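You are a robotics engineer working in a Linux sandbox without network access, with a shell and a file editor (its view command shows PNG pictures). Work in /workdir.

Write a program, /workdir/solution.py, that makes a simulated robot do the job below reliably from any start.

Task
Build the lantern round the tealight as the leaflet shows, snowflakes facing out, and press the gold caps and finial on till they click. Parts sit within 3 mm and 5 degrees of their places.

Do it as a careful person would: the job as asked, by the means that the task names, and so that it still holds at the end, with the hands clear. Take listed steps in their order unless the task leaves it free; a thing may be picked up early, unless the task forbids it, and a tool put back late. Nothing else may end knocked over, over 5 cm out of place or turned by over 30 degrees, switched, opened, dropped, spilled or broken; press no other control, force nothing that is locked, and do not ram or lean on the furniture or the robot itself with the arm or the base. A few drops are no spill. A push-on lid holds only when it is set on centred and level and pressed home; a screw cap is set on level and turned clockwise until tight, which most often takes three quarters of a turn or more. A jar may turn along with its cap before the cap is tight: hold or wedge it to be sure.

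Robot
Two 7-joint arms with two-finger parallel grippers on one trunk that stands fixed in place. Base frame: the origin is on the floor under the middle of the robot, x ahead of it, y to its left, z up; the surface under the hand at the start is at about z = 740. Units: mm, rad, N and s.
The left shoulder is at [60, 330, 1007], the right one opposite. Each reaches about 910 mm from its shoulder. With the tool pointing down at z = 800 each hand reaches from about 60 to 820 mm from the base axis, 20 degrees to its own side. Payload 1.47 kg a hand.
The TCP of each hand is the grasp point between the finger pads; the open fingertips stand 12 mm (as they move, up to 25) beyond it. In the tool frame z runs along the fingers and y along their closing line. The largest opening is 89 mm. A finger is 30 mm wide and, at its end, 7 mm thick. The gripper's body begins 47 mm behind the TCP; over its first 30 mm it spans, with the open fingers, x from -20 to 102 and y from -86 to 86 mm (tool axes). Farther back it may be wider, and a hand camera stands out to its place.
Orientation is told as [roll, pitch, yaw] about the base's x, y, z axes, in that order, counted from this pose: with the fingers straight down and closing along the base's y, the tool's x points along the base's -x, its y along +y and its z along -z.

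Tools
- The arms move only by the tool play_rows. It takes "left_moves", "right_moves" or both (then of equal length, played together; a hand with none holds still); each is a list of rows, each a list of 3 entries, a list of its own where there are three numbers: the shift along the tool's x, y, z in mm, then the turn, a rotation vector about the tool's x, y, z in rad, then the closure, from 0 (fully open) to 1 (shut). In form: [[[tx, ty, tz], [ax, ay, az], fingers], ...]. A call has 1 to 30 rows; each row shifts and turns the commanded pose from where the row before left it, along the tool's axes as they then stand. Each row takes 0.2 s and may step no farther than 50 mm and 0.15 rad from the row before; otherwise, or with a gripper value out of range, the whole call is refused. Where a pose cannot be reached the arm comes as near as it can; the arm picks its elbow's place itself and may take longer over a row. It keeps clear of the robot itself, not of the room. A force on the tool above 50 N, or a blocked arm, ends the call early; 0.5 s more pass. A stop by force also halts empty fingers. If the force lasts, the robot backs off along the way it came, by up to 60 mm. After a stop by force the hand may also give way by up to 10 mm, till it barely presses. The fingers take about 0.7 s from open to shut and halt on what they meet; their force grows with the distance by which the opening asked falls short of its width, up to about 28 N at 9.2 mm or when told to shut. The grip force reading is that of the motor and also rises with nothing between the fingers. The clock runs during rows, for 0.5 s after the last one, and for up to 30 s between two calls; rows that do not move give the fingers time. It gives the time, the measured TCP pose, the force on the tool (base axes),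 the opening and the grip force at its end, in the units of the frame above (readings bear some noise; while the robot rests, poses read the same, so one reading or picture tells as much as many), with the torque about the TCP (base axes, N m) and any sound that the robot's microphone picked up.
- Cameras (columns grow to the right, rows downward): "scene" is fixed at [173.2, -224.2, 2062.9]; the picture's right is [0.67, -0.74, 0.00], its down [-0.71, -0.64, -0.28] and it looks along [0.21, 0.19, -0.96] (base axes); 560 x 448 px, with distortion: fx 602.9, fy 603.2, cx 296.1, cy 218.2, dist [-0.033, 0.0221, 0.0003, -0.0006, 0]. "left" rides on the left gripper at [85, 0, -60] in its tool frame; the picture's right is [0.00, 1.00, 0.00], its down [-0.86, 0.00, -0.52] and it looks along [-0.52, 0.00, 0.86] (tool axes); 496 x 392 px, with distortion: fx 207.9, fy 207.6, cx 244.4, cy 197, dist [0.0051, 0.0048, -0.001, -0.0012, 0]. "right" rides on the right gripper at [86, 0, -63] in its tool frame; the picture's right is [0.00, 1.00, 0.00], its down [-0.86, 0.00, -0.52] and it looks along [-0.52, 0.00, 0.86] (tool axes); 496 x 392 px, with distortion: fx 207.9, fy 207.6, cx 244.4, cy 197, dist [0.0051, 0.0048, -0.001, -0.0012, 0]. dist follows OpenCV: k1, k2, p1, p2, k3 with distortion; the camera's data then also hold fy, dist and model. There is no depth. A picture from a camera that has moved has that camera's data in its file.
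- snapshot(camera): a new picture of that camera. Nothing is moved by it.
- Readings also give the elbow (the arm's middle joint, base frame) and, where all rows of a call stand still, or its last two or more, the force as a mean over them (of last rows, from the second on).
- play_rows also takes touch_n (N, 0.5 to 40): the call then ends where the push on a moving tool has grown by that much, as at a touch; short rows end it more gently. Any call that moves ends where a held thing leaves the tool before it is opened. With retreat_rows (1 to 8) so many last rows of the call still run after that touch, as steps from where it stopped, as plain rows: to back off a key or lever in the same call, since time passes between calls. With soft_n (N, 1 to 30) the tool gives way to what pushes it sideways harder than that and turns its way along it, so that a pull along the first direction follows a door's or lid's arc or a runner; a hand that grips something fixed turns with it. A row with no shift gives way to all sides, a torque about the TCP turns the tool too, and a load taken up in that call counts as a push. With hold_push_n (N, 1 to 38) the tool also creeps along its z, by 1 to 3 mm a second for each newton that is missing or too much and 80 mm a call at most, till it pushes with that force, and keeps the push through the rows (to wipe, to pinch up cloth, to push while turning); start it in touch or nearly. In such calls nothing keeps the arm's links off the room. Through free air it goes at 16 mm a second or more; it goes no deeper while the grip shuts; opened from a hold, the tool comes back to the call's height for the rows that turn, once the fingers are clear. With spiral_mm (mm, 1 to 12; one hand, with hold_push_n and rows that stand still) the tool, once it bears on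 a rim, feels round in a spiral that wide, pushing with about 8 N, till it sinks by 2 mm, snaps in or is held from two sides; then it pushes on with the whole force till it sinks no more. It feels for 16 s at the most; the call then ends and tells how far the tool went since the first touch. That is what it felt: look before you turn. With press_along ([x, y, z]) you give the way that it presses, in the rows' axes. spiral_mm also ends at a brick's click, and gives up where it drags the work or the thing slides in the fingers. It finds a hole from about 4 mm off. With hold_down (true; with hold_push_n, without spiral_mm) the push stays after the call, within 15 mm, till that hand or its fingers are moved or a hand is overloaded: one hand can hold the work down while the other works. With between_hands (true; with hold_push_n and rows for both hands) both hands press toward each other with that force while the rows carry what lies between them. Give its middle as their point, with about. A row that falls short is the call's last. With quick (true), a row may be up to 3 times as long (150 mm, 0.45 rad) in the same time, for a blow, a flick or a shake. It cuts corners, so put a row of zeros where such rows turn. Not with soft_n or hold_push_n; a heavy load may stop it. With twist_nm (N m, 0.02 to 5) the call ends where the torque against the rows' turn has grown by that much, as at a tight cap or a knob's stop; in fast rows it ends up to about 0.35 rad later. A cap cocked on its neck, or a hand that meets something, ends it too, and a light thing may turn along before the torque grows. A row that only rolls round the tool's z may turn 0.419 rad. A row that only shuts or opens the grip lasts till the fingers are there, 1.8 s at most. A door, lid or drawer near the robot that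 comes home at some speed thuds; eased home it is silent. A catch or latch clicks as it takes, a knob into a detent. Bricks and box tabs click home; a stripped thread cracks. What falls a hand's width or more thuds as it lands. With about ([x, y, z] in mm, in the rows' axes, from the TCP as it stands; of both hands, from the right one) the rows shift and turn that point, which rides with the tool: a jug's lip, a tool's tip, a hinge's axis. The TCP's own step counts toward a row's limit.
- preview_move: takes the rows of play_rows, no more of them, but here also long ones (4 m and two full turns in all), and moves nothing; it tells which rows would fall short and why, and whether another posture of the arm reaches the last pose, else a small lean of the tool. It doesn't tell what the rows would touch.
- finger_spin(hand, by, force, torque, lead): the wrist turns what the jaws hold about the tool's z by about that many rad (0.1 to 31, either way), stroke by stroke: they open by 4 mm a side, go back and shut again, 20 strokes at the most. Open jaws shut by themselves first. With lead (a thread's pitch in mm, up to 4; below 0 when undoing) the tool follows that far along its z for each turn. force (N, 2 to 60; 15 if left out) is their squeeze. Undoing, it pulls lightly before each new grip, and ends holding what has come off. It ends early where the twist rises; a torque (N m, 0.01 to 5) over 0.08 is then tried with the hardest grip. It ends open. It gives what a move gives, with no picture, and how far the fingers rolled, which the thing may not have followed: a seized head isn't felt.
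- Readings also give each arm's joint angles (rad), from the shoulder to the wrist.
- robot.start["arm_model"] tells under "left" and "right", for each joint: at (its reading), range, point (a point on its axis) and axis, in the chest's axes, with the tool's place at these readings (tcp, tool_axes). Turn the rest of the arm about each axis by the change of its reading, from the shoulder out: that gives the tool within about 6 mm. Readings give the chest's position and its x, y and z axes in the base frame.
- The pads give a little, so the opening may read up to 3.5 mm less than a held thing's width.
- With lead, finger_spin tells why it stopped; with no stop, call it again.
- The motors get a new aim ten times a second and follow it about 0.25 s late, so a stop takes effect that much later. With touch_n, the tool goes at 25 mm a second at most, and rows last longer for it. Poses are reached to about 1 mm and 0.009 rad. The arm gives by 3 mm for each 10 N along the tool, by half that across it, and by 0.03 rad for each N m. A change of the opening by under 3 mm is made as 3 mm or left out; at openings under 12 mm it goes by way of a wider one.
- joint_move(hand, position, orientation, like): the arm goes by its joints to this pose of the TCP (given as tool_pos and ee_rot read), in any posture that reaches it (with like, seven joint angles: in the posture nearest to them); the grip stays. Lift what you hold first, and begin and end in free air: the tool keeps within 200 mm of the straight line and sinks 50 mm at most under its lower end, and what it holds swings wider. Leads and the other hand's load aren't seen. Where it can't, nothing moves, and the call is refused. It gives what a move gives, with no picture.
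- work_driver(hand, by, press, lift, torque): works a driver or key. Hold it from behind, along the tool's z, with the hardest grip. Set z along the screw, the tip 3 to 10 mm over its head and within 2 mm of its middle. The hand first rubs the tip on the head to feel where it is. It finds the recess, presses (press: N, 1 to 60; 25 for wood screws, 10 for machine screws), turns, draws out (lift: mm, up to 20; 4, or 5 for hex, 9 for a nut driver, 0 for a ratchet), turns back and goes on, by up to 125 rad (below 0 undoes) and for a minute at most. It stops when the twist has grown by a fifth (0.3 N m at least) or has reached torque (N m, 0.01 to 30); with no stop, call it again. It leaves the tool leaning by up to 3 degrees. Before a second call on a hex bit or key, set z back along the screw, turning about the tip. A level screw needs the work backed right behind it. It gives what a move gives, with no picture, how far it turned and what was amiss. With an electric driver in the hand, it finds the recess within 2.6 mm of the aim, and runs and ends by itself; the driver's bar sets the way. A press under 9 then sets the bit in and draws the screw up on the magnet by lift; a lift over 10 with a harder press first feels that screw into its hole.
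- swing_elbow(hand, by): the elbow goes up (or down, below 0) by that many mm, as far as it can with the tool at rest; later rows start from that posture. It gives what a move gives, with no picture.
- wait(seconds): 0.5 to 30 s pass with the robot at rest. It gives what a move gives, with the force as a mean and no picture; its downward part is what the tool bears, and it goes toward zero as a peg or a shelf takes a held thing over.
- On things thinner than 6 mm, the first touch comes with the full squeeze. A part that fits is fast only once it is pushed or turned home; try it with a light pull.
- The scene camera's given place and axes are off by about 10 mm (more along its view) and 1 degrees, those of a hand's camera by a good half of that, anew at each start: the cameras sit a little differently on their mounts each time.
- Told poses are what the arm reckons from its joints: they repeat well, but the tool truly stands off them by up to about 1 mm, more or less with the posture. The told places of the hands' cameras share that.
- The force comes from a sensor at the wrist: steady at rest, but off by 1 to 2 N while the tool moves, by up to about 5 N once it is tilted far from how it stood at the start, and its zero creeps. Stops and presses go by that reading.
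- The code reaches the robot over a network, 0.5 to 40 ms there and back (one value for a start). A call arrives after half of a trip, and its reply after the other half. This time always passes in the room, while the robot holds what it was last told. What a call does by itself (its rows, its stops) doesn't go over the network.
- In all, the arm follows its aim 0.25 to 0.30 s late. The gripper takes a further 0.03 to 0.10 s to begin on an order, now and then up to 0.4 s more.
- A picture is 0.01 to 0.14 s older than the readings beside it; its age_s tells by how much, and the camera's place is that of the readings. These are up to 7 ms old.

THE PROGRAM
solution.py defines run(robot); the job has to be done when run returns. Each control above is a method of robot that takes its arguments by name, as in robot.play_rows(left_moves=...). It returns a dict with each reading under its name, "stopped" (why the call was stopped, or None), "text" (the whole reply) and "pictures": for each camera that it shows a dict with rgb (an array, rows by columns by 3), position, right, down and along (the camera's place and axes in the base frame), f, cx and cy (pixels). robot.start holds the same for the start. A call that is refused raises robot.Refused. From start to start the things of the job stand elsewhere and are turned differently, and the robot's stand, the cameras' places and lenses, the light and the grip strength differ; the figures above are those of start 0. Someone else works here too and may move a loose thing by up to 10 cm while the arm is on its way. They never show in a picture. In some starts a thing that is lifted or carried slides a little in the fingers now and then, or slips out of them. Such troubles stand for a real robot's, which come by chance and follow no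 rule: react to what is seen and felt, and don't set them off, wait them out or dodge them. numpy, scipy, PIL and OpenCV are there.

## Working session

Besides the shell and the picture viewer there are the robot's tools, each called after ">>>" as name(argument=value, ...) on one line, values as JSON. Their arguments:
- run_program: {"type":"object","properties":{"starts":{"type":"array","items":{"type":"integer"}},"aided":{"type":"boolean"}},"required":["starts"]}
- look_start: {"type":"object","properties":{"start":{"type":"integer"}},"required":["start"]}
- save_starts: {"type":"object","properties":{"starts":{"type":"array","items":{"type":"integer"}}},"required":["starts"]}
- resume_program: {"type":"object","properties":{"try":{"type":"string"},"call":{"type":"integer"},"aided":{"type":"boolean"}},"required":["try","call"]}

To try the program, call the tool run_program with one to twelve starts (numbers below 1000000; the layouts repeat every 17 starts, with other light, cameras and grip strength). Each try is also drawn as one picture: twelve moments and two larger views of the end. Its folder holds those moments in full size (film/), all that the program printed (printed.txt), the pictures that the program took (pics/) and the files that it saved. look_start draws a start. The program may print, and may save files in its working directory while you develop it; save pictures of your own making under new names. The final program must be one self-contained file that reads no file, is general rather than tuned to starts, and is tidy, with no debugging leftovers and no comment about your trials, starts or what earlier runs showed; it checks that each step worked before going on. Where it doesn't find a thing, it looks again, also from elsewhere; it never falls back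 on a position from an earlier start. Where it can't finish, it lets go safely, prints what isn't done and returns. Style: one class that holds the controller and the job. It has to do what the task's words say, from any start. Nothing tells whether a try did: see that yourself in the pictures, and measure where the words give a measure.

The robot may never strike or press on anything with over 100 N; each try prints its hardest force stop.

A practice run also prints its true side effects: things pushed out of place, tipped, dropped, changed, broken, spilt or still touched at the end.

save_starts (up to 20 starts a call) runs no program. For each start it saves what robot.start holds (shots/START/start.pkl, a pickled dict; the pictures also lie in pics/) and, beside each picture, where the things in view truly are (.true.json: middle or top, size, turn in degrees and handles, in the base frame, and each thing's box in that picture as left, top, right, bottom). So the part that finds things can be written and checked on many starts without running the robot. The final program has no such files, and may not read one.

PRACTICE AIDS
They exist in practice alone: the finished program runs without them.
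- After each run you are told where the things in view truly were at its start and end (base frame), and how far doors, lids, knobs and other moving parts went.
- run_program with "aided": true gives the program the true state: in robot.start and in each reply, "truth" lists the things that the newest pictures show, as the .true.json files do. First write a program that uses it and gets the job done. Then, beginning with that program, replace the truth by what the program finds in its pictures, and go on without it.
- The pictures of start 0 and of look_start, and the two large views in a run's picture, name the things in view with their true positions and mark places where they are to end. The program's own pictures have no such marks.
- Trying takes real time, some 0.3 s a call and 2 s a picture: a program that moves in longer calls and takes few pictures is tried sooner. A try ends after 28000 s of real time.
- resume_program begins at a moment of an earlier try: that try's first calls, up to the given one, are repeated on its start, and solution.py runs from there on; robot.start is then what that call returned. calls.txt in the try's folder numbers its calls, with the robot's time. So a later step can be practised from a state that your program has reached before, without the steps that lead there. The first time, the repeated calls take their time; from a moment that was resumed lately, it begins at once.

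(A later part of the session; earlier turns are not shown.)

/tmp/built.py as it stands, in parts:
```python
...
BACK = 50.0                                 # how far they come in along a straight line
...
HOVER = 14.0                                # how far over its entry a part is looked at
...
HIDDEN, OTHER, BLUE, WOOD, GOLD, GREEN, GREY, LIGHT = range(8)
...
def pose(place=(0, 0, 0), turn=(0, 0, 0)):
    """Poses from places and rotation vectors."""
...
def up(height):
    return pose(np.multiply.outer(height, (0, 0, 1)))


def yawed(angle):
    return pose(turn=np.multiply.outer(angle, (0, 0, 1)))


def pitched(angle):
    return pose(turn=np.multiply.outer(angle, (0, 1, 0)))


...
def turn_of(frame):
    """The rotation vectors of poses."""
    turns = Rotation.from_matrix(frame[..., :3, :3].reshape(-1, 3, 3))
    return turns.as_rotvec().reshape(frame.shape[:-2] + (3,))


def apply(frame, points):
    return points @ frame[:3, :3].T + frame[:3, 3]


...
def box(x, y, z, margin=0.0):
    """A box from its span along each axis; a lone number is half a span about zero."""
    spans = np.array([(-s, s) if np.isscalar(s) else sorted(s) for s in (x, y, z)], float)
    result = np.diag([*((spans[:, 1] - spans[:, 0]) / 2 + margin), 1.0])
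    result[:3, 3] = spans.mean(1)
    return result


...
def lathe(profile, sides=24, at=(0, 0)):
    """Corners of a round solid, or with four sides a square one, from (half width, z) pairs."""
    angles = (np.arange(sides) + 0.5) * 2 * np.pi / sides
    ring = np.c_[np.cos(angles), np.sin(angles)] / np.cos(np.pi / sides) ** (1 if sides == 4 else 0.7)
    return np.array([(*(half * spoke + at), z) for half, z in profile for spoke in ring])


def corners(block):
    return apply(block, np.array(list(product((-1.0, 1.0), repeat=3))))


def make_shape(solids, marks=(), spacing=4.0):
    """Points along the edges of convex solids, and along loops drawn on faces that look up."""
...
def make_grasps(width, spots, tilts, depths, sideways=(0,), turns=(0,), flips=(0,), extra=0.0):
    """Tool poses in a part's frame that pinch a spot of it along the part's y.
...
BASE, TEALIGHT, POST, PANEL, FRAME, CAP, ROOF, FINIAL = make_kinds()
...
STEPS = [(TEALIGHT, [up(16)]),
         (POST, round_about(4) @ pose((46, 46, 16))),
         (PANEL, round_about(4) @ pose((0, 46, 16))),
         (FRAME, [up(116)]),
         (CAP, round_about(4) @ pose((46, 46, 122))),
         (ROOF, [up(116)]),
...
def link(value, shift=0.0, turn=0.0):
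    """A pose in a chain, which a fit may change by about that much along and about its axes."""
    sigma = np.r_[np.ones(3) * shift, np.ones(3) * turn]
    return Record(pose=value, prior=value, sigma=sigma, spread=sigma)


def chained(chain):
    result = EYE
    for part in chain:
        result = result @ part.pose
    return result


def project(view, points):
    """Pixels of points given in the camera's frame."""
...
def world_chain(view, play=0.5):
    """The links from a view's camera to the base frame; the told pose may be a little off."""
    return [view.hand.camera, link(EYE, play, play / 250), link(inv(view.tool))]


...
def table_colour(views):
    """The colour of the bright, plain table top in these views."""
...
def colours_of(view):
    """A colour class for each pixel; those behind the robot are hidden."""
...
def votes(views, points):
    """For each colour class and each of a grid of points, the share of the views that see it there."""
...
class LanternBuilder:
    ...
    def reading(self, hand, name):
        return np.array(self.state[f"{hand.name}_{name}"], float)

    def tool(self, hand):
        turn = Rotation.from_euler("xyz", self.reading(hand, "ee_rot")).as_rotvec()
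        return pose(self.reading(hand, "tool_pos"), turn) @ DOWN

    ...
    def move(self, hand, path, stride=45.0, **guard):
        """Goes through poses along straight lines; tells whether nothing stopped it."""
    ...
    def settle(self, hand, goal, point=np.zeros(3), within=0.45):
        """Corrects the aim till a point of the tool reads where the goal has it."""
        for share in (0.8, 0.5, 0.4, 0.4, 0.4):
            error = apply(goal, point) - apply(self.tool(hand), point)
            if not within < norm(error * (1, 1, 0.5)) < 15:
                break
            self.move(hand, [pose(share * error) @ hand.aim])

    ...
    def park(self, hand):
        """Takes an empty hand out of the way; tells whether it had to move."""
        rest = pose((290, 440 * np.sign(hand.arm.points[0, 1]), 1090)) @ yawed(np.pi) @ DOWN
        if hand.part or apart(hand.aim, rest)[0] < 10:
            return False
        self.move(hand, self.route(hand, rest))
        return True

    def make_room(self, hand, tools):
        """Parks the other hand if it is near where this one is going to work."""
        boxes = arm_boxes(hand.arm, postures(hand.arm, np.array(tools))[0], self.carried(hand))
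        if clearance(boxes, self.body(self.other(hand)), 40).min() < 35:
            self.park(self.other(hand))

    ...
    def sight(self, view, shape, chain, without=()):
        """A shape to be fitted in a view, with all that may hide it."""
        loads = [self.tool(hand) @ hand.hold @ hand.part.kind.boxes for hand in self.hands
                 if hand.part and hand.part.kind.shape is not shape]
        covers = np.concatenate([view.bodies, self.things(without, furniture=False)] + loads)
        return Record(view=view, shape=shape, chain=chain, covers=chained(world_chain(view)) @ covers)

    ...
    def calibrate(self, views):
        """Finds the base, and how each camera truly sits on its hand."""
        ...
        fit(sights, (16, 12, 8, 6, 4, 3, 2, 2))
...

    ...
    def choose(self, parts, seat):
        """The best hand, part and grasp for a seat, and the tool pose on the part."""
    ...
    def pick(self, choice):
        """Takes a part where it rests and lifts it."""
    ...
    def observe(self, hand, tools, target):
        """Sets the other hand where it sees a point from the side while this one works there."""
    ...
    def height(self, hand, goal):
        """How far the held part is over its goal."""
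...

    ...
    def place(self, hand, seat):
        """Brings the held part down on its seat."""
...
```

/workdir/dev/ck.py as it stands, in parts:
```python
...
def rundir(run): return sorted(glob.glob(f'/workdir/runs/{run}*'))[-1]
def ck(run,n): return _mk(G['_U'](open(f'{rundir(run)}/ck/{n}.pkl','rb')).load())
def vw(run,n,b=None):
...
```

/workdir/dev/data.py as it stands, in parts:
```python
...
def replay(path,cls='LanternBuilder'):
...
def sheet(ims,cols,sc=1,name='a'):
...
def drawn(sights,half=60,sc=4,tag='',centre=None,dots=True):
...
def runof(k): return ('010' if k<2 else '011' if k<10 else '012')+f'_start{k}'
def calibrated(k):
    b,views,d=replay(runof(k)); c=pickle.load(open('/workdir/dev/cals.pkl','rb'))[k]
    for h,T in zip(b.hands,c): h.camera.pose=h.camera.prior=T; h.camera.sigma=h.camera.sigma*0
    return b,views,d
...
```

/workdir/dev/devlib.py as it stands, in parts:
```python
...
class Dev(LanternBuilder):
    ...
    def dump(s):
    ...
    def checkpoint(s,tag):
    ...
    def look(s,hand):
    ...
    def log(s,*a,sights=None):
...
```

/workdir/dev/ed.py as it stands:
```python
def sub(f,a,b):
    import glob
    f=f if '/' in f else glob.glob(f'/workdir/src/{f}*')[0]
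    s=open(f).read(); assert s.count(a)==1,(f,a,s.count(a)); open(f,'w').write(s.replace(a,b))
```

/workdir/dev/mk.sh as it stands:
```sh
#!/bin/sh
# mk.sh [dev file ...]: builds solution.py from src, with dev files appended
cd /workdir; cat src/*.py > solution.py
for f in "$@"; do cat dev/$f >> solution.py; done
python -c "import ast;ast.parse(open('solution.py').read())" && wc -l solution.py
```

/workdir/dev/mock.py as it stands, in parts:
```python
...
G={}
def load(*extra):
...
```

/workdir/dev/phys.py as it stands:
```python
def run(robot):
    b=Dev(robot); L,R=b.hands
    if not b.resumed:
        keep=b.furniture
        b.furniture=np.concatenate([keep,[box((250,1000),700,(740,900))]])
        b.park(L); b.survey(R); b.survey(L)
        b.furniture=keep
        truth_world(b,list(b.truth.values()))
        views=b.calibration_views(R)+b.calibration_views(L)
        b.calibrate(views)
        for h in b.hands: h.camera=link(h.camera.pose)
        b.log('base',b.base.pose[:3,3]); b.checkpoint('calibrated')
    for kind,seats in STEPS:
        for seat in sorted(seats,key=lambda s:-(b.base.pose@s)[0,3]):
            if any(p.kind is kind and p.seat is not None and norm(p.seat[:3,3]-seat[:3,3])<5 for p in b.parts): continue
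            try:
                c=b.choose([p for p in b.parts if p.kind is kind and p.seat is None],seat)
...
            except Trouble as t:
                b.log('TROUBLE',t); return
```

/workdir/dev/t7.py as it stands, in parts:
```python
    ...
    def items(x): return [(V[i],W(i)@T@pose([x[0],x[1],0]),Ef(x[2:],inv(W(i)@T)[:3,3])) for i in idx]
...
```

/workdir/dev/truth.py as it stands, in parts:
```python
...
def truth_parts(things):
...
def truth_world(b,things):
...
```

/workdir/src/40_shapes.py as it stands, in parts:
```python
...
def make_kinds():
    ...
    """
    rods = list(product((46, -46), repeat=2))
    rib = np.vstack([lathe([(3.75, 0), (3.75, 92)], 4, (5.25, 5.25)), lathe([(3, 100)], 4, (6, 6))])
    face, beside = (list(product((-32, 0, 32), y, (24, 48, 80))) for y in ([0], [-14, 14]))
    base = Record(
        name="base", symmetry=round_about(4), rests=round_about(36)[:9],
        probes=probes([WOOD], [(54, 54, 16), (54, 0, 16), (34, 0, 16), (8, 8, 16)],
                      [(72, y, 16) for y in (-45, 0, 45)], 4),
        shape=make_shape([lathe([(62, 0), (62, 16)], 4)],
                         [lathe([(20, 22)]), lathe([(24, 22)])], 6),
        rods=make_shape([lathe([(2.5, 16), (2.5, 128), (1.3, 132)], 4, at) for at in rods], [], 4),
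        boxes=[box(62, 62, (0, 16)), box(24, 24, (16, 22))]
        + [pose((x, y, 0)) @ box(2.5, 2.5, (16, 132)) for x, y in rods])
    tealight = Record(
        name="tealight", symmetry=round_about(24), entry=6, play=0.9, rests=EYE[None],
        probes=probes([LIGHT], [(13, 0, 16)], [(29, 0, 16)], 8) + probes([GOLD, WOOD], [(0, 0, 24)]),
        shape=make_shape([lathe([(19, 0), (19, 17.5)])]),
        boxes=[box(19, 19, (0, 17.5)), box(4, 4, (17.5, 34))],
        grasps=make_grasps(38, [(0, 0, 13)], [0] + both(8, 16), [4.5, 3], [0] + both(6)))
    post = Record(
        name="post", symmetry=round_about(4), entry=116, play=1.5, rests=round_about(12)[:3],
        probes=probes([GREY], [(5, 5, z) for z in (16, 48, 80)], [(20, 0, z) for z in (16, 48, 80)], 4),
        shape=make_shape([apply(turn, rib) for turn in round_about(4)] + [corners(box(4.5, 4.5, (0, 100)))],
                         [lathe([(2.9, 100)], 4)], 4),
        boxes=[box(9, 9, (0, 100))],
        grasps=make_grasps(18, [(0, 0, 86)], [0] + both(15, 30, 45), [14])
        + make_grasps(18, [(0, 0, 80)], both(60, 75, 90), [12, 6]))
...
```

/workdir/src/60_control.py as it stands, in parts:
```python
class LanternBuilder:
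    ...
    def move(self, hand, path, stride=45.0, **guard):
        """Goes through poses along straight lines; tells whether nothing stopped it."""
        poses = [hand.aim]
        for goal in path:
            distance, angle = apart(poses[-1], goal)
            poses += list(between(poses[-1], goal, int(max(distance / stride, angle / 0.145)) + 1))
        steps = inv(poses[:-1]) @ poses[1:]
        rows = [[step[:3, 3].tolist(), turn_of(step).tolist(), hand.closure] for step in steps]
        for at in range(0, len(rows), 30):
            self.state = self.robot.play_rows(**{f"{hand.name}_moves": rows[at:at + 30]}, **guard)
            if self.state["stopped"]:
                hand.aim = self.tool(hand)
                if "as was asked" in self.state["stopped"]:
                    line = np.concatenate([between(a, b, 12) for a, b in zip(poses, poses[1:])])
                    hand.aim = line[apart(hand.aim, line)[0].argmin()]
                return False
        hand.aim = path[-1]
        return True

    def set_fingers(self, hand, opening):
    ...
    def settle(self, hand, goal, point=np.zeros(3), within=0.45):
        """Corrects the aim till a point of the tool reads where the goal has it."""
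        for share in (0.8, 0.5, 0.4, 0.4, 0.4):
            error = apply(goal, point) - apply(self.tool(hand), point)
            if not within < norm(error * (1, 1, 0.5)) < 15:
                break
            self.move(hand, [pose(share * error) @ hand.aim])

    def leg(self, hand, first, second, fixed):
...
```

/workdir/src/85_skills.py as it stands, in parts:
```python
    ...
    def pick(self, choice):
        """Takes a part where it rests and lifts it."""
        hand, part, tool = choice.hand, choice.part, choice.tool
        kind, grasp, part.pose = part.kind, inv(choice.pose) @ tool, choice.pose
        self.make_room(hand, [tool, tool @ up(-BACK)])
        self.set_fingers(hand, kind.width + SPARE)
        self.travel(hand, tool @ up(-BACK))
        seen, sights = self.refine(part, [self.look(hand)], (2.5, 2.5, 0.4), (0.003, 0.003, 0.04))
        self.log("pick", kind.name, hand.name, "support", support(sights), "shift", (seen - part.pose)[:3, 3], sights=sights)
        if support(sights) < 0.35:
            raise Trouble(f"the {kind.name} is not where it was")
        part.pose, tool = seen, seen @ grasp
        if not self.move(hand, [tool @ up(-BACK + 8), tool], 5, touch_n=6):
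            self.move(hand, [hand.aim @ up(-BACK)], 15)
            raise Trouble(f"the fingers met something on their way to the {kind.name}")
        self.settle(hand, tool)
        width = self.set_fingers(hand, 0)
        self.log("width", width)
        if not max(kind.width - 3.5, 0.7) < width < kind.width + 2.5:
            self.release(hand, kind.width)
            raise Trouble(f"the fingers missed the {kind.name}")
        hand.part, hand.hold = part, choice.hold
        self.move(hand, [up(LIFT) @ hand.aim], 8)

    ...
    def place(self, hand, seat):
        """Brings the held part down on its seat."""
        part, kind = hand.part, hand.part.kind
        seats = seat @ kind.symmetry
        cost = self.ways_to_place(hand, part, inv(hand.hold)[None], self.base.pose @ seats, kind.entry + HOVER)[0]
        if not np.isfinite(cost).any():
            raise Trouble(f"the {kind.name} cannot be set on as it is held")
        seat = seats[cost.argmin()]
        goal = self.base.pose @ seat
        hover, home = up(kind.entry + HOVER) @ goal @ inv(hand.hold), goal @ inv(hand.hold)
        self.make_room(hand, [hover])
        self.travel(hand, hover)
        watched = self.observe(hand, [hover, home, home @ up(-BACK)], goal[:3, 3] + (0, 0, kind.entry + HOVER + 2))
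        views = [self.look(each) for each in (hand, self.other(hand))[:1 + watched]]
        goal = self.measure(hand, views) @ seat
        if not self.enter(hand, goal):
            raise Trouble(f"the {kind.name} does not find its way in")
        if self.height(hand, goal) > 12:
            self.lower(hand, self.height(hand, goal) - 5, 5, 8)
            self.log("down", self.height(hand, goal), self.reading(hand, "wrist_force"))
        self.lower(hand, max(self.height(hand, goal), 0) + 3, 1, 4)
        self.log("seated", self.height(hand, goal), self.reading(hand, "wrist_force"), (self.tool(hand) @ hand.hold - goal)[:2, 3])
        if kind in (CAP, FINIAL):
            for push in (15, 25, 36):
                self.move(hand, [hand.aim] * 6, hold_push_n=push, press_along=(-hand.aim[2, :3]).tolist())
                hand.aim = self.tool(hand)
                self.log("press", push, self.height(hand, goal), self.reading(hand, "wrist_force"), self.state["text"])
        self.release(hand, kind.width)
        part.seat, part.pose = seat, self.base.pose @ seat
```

```bash
cd /workdir/dev; python - <<'E'
from ed import sub
sub('40','lathe([(62, 0), (62, 16)], 4)','lathe([(61.5, 0), (61.5, 16)], 4)')
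sub('40','lathe([(19, 0), (19, 17.5)])','lathe([(18.75, 0), (18.75, 17.5)])')
sub('40','make_grasps(38,','make_grasps(37.5,')
sub('60','''        hand.aim = path[-1]
        return True
''','''        hand.aim, miss = path[-1], inv(path[-1]) @ self.tool(hand)
        if norm(miss[:3, 3]) < 6 and norm(self.reading(hand, "wrist_force")) < 6:
            trust = min(0.9, 0.45 + norm(steps[:, :3, 3], axis=1).sum() / 200)
            hand.aim = hand.aim @ pose(trust * miss[:3, 3], trust * turn_of(miss))
        return True
''')
sub('60','''        """Goes through poses along straight lines; tells whether nothing stopped it."""''',
'''        """Goes through poses along straight lines; tells whether nothing stopped it.

        Rows are relative, so the hand's aim is kept in step with what the readings tell.
        """''')
sub('60','''        """Corrects the aim till a point of the tool reads where the goal has it."""
        for share in (0.8, 0.5, 0.4, 0.4, 0.4):
            error = apply(goal, point) - apply(self.tool(hand), point)
            if not within < norm(error * (1, 1, 0.5)) < 15:
                break
            self.move(hand, [pose(share * error) @ hand.aim])
''','''        """Aims at a pose again till a point of the tool reads where that pose has it."""
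        for _ in range(4):
            error = apply(goal, point) - apply(self.tool(hand), point)
            if norm(error * (1, 1, 0.4)) < within:
                break
            self.move(hand, [goal])
''')
sub('85','self.settle(hand, tool)','self.settle(hand, tool, within=0.7)')
sub('85','''        watched = self.observe(hand, [hover, home, home @ up(-BACK)], goal[:3, 3] + (0, 0, kind.entry + HOVER + 2))
''','''        watched = False
''')
sub('85','self.make_room(hand, [hover])','self.make_room(hand, [hover, home, home @ up(-BACK)])')
sub('85','self.log("press", push, self.height(hand, goal), self.reading(hand, "wrist_force"), self.state["text"])','self.log("press", push, self.height(hand, goal), self.reading(hand, "wrist_force"), self.state["stopped"], {k: v for k, v in self.state.items() if k.split("_")[0] not in ("left", "right", "text", "truth", "chest axes", "chest position")})')
sub('/workdir/dev/phys.py','''                b.log('TROUBLE',t); return''','''                b.log('TROUBLE',t); return
def run(robot):
    b=Dev(robot); L,R=b.hands
    for kind,seats in STEPS:
        for seat in sorted(seats,key=lambda s:-(b.base.pose@s)[0,3]):
          for _ in range(2):
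            if any(p.kind is kind and p.seat is not None and norm(p.seat[:3,3]-seat[:3,3])<5 for p in b.parts): continue
            try:
                c=b.choose([p for p in b.parts if p.kind is kind and p.seat is None],seat)
                b.log('choice',kind.name,c.hand.name,c.cost,c.part.pose[:3,3],'z',c.tool[:3,2])
                if c.cost>20: break
                b.pick(c); b.place(c.hand,seat); b.checkpoint(kind.name)
            except Trouble as t:
                b.log('TROUBLE',t)
                if c.hand.part: return
                b.look(c.hand); ps=[p for p in truth_parts(b.robot.last['truth']) if p.kind is kind]
                if ps: c.part.pose=min(ps,key=lambda p:norm((p.pose-c.part.pose)[:3,3]) if all(norm((p.pose-q.pose)[:3,3])>8 for q in b.parts if q is not c.part) else 999).pose
    b.park(L); b.park(R)''')
E
cat > t.py <<'E'
from ck import *
ns=sorted(int(f.split('/')[-1][:-4]) for f in glob.glob(rundir('013')+'/vw/*.pkl'))[8:22]
b,_=vw('013',ns[0]); views=[vw('013',n,b)[1] for n in ns]; b.calibrate(views)
d=G['_U'](open(rundir('018')+'/ck/283.pkl','rb')).load()
for h,g in zip(d['hands'],b.hands): h.camera=link(g.camera.pose)
for p in d['parts']:
    if p.kind is FINIAL: print(p.pose)
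G['_P'](open('/workdir/dev/ck283.pkl','wb')).dump(d)
E
python t.py; echo /workdir/dev/ck283.pkl > resume.txt; cd ..; sh dev/mk.sh devlib.py truth.py phys.py; sed -n '1,2p;$p' runs/018_start0/calls.txt
```

```text
[[   0.    -0.6    0.8  440. ]
 [   0.     0.8    0.6 -311.6]
 [  -1.     0.     0.   758. ]
 [   0.     0.     0.     1. ]]
1216 solution.py
1 5.2 s play_rows
2 6.4 s swing_elbow
294 551.4 s play_rows
```

>>> resume_program(try="018_start0", call=283, aided=true)

```text
start 0: the program ran to its end; ended at 694 s after 86 calls; force stops 0; side effects: none; picture: runs/019_start0/film.png
truly, at the start (base frame, mm): battery tealight middle [392.0, -3.0, 765.0], turned -79.0 degrees; grooved post middle [405.0, 280.0, 798.0], turned -90.0 degrees; snowflake panel middle [539.0, 255.0, 798.0], turned -90.0 degrees; grooved post middle [405.0, 225.0, 798.0], turned -90.0 degrees; snowflake panel middle [539.0, 140.0, 798.0], turned -90.0 degrees; grooved post middle [405.0, 170.0, 798.0], turned -90.0 degrees; snowflake panel middle [629.0, 255.0, 798.0], turned -90.0 degrees; grooved post middle [405.0, 115.0, 798.0], turned -90.0 degrees; snowflake panel middle [629.0, 140.0, 798.0], turned -90.0 degrees; crown frame middle [605.0, -180.0, 759.0], turned -90.0 degrees; lantern roof middle [605.0, -310.0, 774.0], turned -90.0 degrees; corner cap middle [409.0, -353.0, 756.0], turned 128.0 degrees; corner cap middle [698.0, -123.0, 748.0], turned -25.0 degrees; corner cap middle [341.0, -117.0, 748.0], turned -80.0 degrees; corner cap middle [395.0, -305.0, 756.0], turned -90.0 degrees; pointed finial middle [451.0, -303.0, 758.0], turned 38.0 degrees
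truly, at the end (base frame, mm): grooved post middle [516.0, -66.0, 815.0], turned -91.0 degrees; snowflake panel middle [515.0, -21.0, 815.0], turned -90.0 degrees; grooved post middle [515.0, 26.0, 815.0], turned -91.0 degrees; snowflake panel middle [561.0, -66.0, 815.0], turned 1.0 degrees; grooved post middle [607.0, -65.0, 815.0], turned -89.0 degrees; snowflake panel middle [561.0, 26.0, 815.0], turned -179.0 degrees; snowflake panel middle [606.0, -19.0, 815.0], turned 90.0 degrees; crown frame middle [561.0, -20.0, 868.0], turned -90.0 degrees; lantern roof middle [560.0, -20.0, 891.0], turned 0.0 degrees; corner cap middle [607.0, 27.0, 879.0], turned 144.0 degrees; corner cap middle [698.0, -123.0, 748.0], turned -25.0 degrees; corner cap middle [341.0, -117.0, 748.0], turned -80.0 degrees; corner cap middle [607.0, -65.0, 879.0], turned -135.0 degrees; pointed finial middle [560.0, -20.0, 925.0], turned -43.0 degrees
```

```bash
cd /workdir/runs/019_start0; cat log.txt | tr -s ' ' | cut -c1-220; tail -2 trace.txt
```

```text
283 choice cap right 3.60 [ 409. -353. 748.] z [-0.2 -0. -1. ]
286 pick cap right support 0.82 shift [-0.5 0.1 -0.2]
288 width 0.00
290 TROUBLE the fingers missed the cap
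291 choice cap right 3.11 [ 454. -338. 748.] z [ 0. 0. -1.]
294 pick cap right support 0.75 shift [0. 0.7 0. ]
296 width 15.20
300 measure 1 support 0.82 0.80 grip [-0.4 0. -0.3] [ 0.2 -2.8 0. ] sd [0.3 0.1 0.3 4.9 9.3 5. ] base [-0.4 -0.4 1. ]
305 entered [-0.1 -0.1 -6.9] [ 0.4 -0.1 -0.2]
306 seated 1.74 [ 0.2 -0.2 0.3] [0.3 0.3]
307 press 15 1.54 [-3.3 -2.9 15.3] None {'stopped': None, 'time': 578.6, "right joints allow a turn about the tool's z of": [2.269, -4.363], 'pictures': {}}
308 press 25 -1.16 [-3.3 -3.4 22.9] None {'stopped': None, 'time': 580.4, "right joints allow a turn about the tool's z of": [2.269, -4.363], 'pictures': {}}
309 press 36 -3.17 [-6.7 -6.6 36.1] None {'stopped': None, 'time': 582.2, "right joints allow a turn about the tool's z of": [2.269, -4.363], 'heard': 'snap', 'pictures': {}}
311 == CK cap t586 real109
311 choice cap right 3.51 [ 395. -305. 748.] z [-0.2 0. -1. ]
315 pick cap right support 0.72 shift [-0.6 0.3 -0.1]
317 width 15.90
320 measure 1 support 0.89 0.86 grip [-0.5 -0. -0.3] [ 0. -3.6 -0. ] sd [0.3 0.1 0.3 4.9 9.1 5. ] base [0. 0.8 1.3]
326 entered [-0.6 0.5 -7.1] [-1.2 1.3 -0.5]
327 seated 1.05 [-2.2 1.4 0.1] [-0.2 0.8]
328 press 15 -0.16 [-3.5 -0.3 14.9] None {'stopped': None, 'time': 615.0, "right joints allow a turn about the tool's z of": [1.92, -4.712], 'heard': 'snap', 'pictures': {}}
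329 press 25 -0.99 [-3.8 -1.8 24. ] None {'stopped': None, 'time': 616.7, "right joints allow a turn about the tool's z of": [1.92, -4.712], 'pictures': {}}
330 press 36 -1.81 [-4.4 -3.8 36.2] None {'stopped': None, 'time': 618.5, "right joints allow a turn about the tool's z of": [1.92, -4.712], 'pictures': {}}
332 == CK cap t622 real176
332 TROUBLE no cap can be taken hold of
333 TROUBLE no cap can be taken hold of
334 TROUBLE no cap can be taken hold of
335 TROUBLE no cap can be taken hold of
336 choice roof right 0.26 [ 605. -310. 748.] z [ 0. 0. -1.]
340 pick roof right support 0.72 shift [0.3 0.4 0.3]
342 width 21.80
345 measure 1 support 0.72 0.81 grip [ 0.2 0. -0.7] [-0.3 6.3 1.4] sd [0.2 0.2 0.2 3.8 7.4 2.7] base [ 0.9 -0.1 1.4]
347 entered [ 0.5 -0.4 -5.8] [-0.1 -0.3 0.1]
348 seated 0.16 [-0.1 -0.2 0.4] [ 0.6 -0.3]
350 == CK roof t657 real228
350 choice finial right 7.90 [ 440. -311.6 758. ] z [-0.1 -0.1 -1. ]
353 pick finial right support 0.50 shift [ 1.9 -2.2 -0.1]
355 width 19.20
358 measure 1 support 0.65 0.82 grip [-0. 0. -0.2] [-0. -5.3 0. ] sd [0.3 0.1 0.3 5. 8.3 4.7] base [ 1.8 -0.1 0.3]
362 entered [-0.3 0. -5.9] [-0.1 0.1 2.7]
363 seated 1.10 [0. 0. 1.5] [-0.1 0.1]
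364 press 15 1.01 [-1.7 -2.6 15.2] None {'stopped': None, 'time': 682.2, "right joints allow a turn about the tool's z of": [5.236, -1.745], 'pictures': {}}
365 press 25 -0.93 [-1.9 -3.7 22.8] None {'stopped': None, 'time': 684.0, "right joints allow a turn about the tool's z of": [5.236, -1.745], 'heard': 'snap', 'pictures': {}}
366 press 36 -2.51 [-4.2 -6.3 36.4] None {'stopped': None, 'time': 685.8, "right joints allow a turn about the tool's z of": [5.236, -1.745], 'pictures': {}}
368 == CK finial t689 real312
368 t689.0 play_rows right 4 {} [596.0, -77.7, 914.3] F[0.0, -0.1, -0.2] w34.4  
369 t693.6 play_rows right 20 {} [284.9, -432.6, 1083.3] F[0.1, -0.2, -0.2] w34.4  
```

```bash
cd /workdir/dev
cat > t.py <<'E'
from data import *
load('truth.py'); globals().update({k:v for k,v in G.items() if not k.startswith('__')})
names={}
cals={}
for k in range(17):
    b,views,d=replay(runof(k))
    for t in d['truth']: names.setdefault(t['name'],t)
    truth_world(b,d['truth']); b.calibrate(views[8:]); cals[k]=[h.camera.pose for h in b.hands]
    print(k,b.base.pose[:2,3].round(),' '.join(f"{t['name'][:3]}({t['centre'][0]-b.base.pose[0,3]:.0f},{t['centre'][1]-b.base.pose[1,3]:.0f},{t['centre'][2]-740:.0f})t{t['tilt']:.0f}y{t['yaw']:.0f}" for t in d['truth'] if t['name'] in('corner cap','pointed finial')))
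pickle.dump(cals,open('cals.pkl','wb'))
for n,t in names.items(): print(n,t.get('size'))
E
python t.py; grep -h -A12 "project board" ../runs/015_start0/*.json 2>/dev/null | head -20
```

```text
0 [560. -20.] cor(-151,-333,16)t0y128 cor(138,-103,8)t0y-25 cor(-219,-97,8)t90y-80 cor(-165,-285,16)t0y-90 poi(-109,-283,18)t90y38
1 [ 711. -169.] cor(-22,-324,16)t0y81 cor(-106,-308,16)t0y-43 cor(-161,-177,16)t0y66 cor(-166,-286,16)t0y-90 poi(-63,-85,18)t90y160
2 [ 560. -120.] cor(-226,171,8)t90y-92 cor(-99,-222,16)t0y28 cor(-205,-328,16)t0y-59 cor(-165,-285,16)t0y-90 poi(161,-225,9)t108y26
3 [ 510. -120.] cor(-190,141,16)t0y150 cor(-83,-150,16)t0y-11 cor(-191,-214,16)t0y103 cor(-165,-285,16)t0y-90 poi(91,71,18)t90y-165
4 [ 610. -120.] cor(-203,-295,16)t0y123 cor(-99,-74,16)t0y-61 cor(117,-275,16)t0y-1 cor(-165,-285,16)t0y-90 poi(-113,-353,10)t89y-164
5 [560. -70.] cor(-125,-85,16)t0y110 cor(-140,-204,16)t0y127 cor(-199,-314,16)t0y0 cor(-165,-285,16)t0y-90 poi(-71,-165,18)t90y-27
6 [610. -70.] cor(-225,-229,8)t90y78 cor(110,-326,16)t0y-106 cor(-97,-263,16)t0y-20 cor(-165,-285,16)t0y-90 poi(-200,-28,18)t90y110
7 [660. -69.] cor(-177,59,16)t0y109 cor(-114,-116,16)t0y92 cor(-46,-111,16)t0y-88 cor(-165,-286,16)t0y-90 poi(-150,-54,18)t90y-132
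8 [610. -69.] cor(140,-20,8)t0y-88 cor(-200,-29,16)t0y127 cor(141,-230,8)t0y-2 cor(-165,-286,16)t0y-90 poi(122,19,18)t90y23
9 [ 710. -119.] cor(-191,-182,16)t0y90 cor(-201,-283,16)t0y173 cor(100,-15,16)t0y85 cor(-165,-286,16)t0y-90 poi(-66,-145,18)t90y54
10 [660.  31.] cor(-205,-182,16)t0y171 cor(-22,-255,16)t0y-32 cor(-69,-131,16)t0y-67 cor(-165,-286,16)t0y-90 poi(125,-116,18)t90y-77
11 [710. -69.] cor(-93,-247,16)t0y-89 cor(-229,-110,8)t90y-112 cor(-115,-141,16)t0y-180 cor(-165,-286,16)t0y-90 poi(-149,-375,9)t108y169
12 [610. -20.] cor(-96,179,16)t0y-177 cor(-110,-110,16)t0y-99 cor(-85,-337,16)t0y10 cor(-165,-285,16)t0y-90 poi(-204,-250,18)t90y-53
13 [ 660. -120.] cor(-195,-332,16)t0y-151 cor(-155,-237,16)t0y46 cor(-46,-219,16)t0y11 cor(-165,-285,16)t0y-90 poi(-197,-176,18)t90y-178
14 [511. -70.] cor(-114,-132,16)t0y7 cor(-191,49,16)t0y155 cor(-202,-164,16)t0y164 cor(-166,-285,16)t0y-90 poi(-234,-264,9)t108y-165
15 [ 560. -119.] cor(-227,-13,8)t90y-118 cor(-68,-149,16)t0y118 cor(-206,-108,16)t0y-93 cor(-165,-286,16)t0y-90 poi(117,-268,18)t90y47
16 [660.  31.] cor(-101,-170,16)t0y175 cor(-21,-324,16)t0y-180 cor(126,-213,16)t0y-87 cor(-165,-286,16)t0y-90 poi(-194,-14,18)t90y-16
battery tealight [38.0, 38.0, 34.0]
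grooved post [18.0, 18.0, 100.0]
snowflake panel [80.0, 2.0, 100.0]
crown frame [118.0, 118.0, 6.0]
lantern roof [74.0, 74.0, 53.0]
corner cap [16.0, 16.0, 16.0]
pointed finial [20.0, 20.0, 28.0]
lantern base [124.0, 124.0, 132.0]
blue project board [680.0, 340.0, 25.0]
```

```bash
cd /workdir/dev; cat > t.py <<'E'
from data import *
import time
load('truth.py'); globals().update({k:v for k,v in G.items() if not k.startswith('__')})
ims=[]
for k in (0,2,8,9,10,14):
    b,views,d=calibrated(k); truth_world(b,d['truth'])
    for h in b.hands: h.white=table_colour([v for v in views[:8] if v.hand is h])
    t0=time.time(); M=b.base.pose@pose((130,0,-8)); res=[]
    for tilt in (0.52,):
        us,vs,ds=np.arange(-400,401,5),np.arange(20,300,6),np.arange(0,150,4)
        S=[]
        for dd in ds:
            P=apply(M@pose((dd,0,0))@pitched(tilt),np.stack(np.meshgrid([0.],us,vs,indexing='ij'),-1)[0])
            V=votes(views,P); S.append((V[[GREEN,WOOD]]**3).sum((0,2)))
        S=np.array(S); best=max((S[np.clip(np.round((dd-sl*us)/4).astype(int),0,len(ds)-1),np.arange(len(us))].sum(),dd,sl) for dd in range(0,150,2) for sl in np.arange(-0.25,0.25,0.01))
        res.append(best)
    print(k,np.round(res,2).tolist(),round(time.time()-t0,1))
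    _,dd,sl=res[0]; Lf=M@pose((dd,0,0))@yawed(sl)@pitched(0.52)
    P=apply(Lf,np.stack(np.meshgrid([0.],np.arange(330,-330,-1.5),np.arange(340,-20,-1.5),indexing='ij'),-1)[0]).swapaxes(0,1)
    st=[]
    for v in views:
        s=apply(chained(world_chain(v)),P); px=np.where(s[...,2:]>20,project(v,s),-9).astype(np.float32)
        im=cv2.remap(v.rgb,px,None,cv2.INTER_LINEAR).astype(float); im[cv2.remap(colours_of(v),px,None,cv2.INTER_NEAREST)==0]=np.nan; st.append(im)
    ims.append(np.nan_to_num(np.nanmedian(st,0)).astype(np.uint8))
sheet(ims,3)
E
python t.py 2>&1 | grep -v -i warn
```

```text
  ims.append(np.nan_to_num(np.nanmedian(st,0)).astype(np.uint8))
0 [[240.01, 40.0, 0.05]] 1.1
2 [[211.87, 38.0, -0.1]] 1.0
8 [[208.13, 44.0, -0.04]] 0.9
9 [[197.19, 34.0, 0.08]] 0.9
10 [[207.15, 50.0, -0.12]] 1.0
14 [[208.02, 30.0, -0.09]] 0.9
```

View /workdir/pics/a.png

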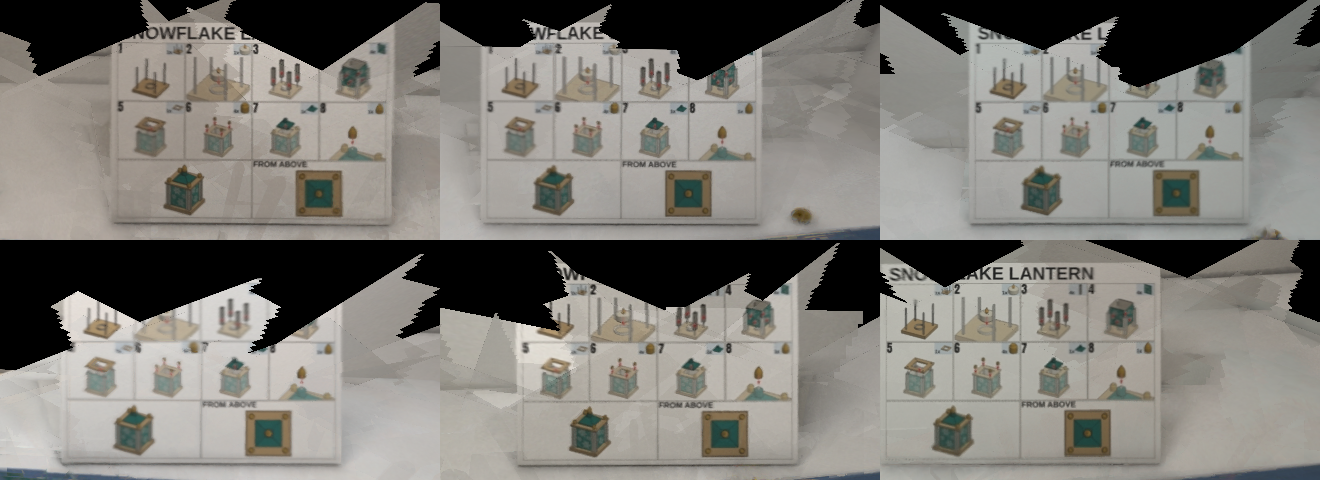

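```bash
cd /workdir/dev; cat > t.py <<'E'
from ck import *
b,v=vw('018',243); b2,v2=vw('018',223)
p0=ck('013',56)
bx=[p.pose@box(30,6,(0,12)) for p in p0.parts if p.kind is PANEL]+[p.pose@box(2.5,2.5,(0,17)) for p in p0.parts if p.kind is POST]
sh=make_shape([corners(x) for x in bx],[],8)
sheet([drawn([b.sight(w,sh,world_chain(w))],190,1.7,centre=(248,196),dots=d) for w,d in ((v,1),(v2,1))],2)
E
python t.py
```

```text
(no output)
```

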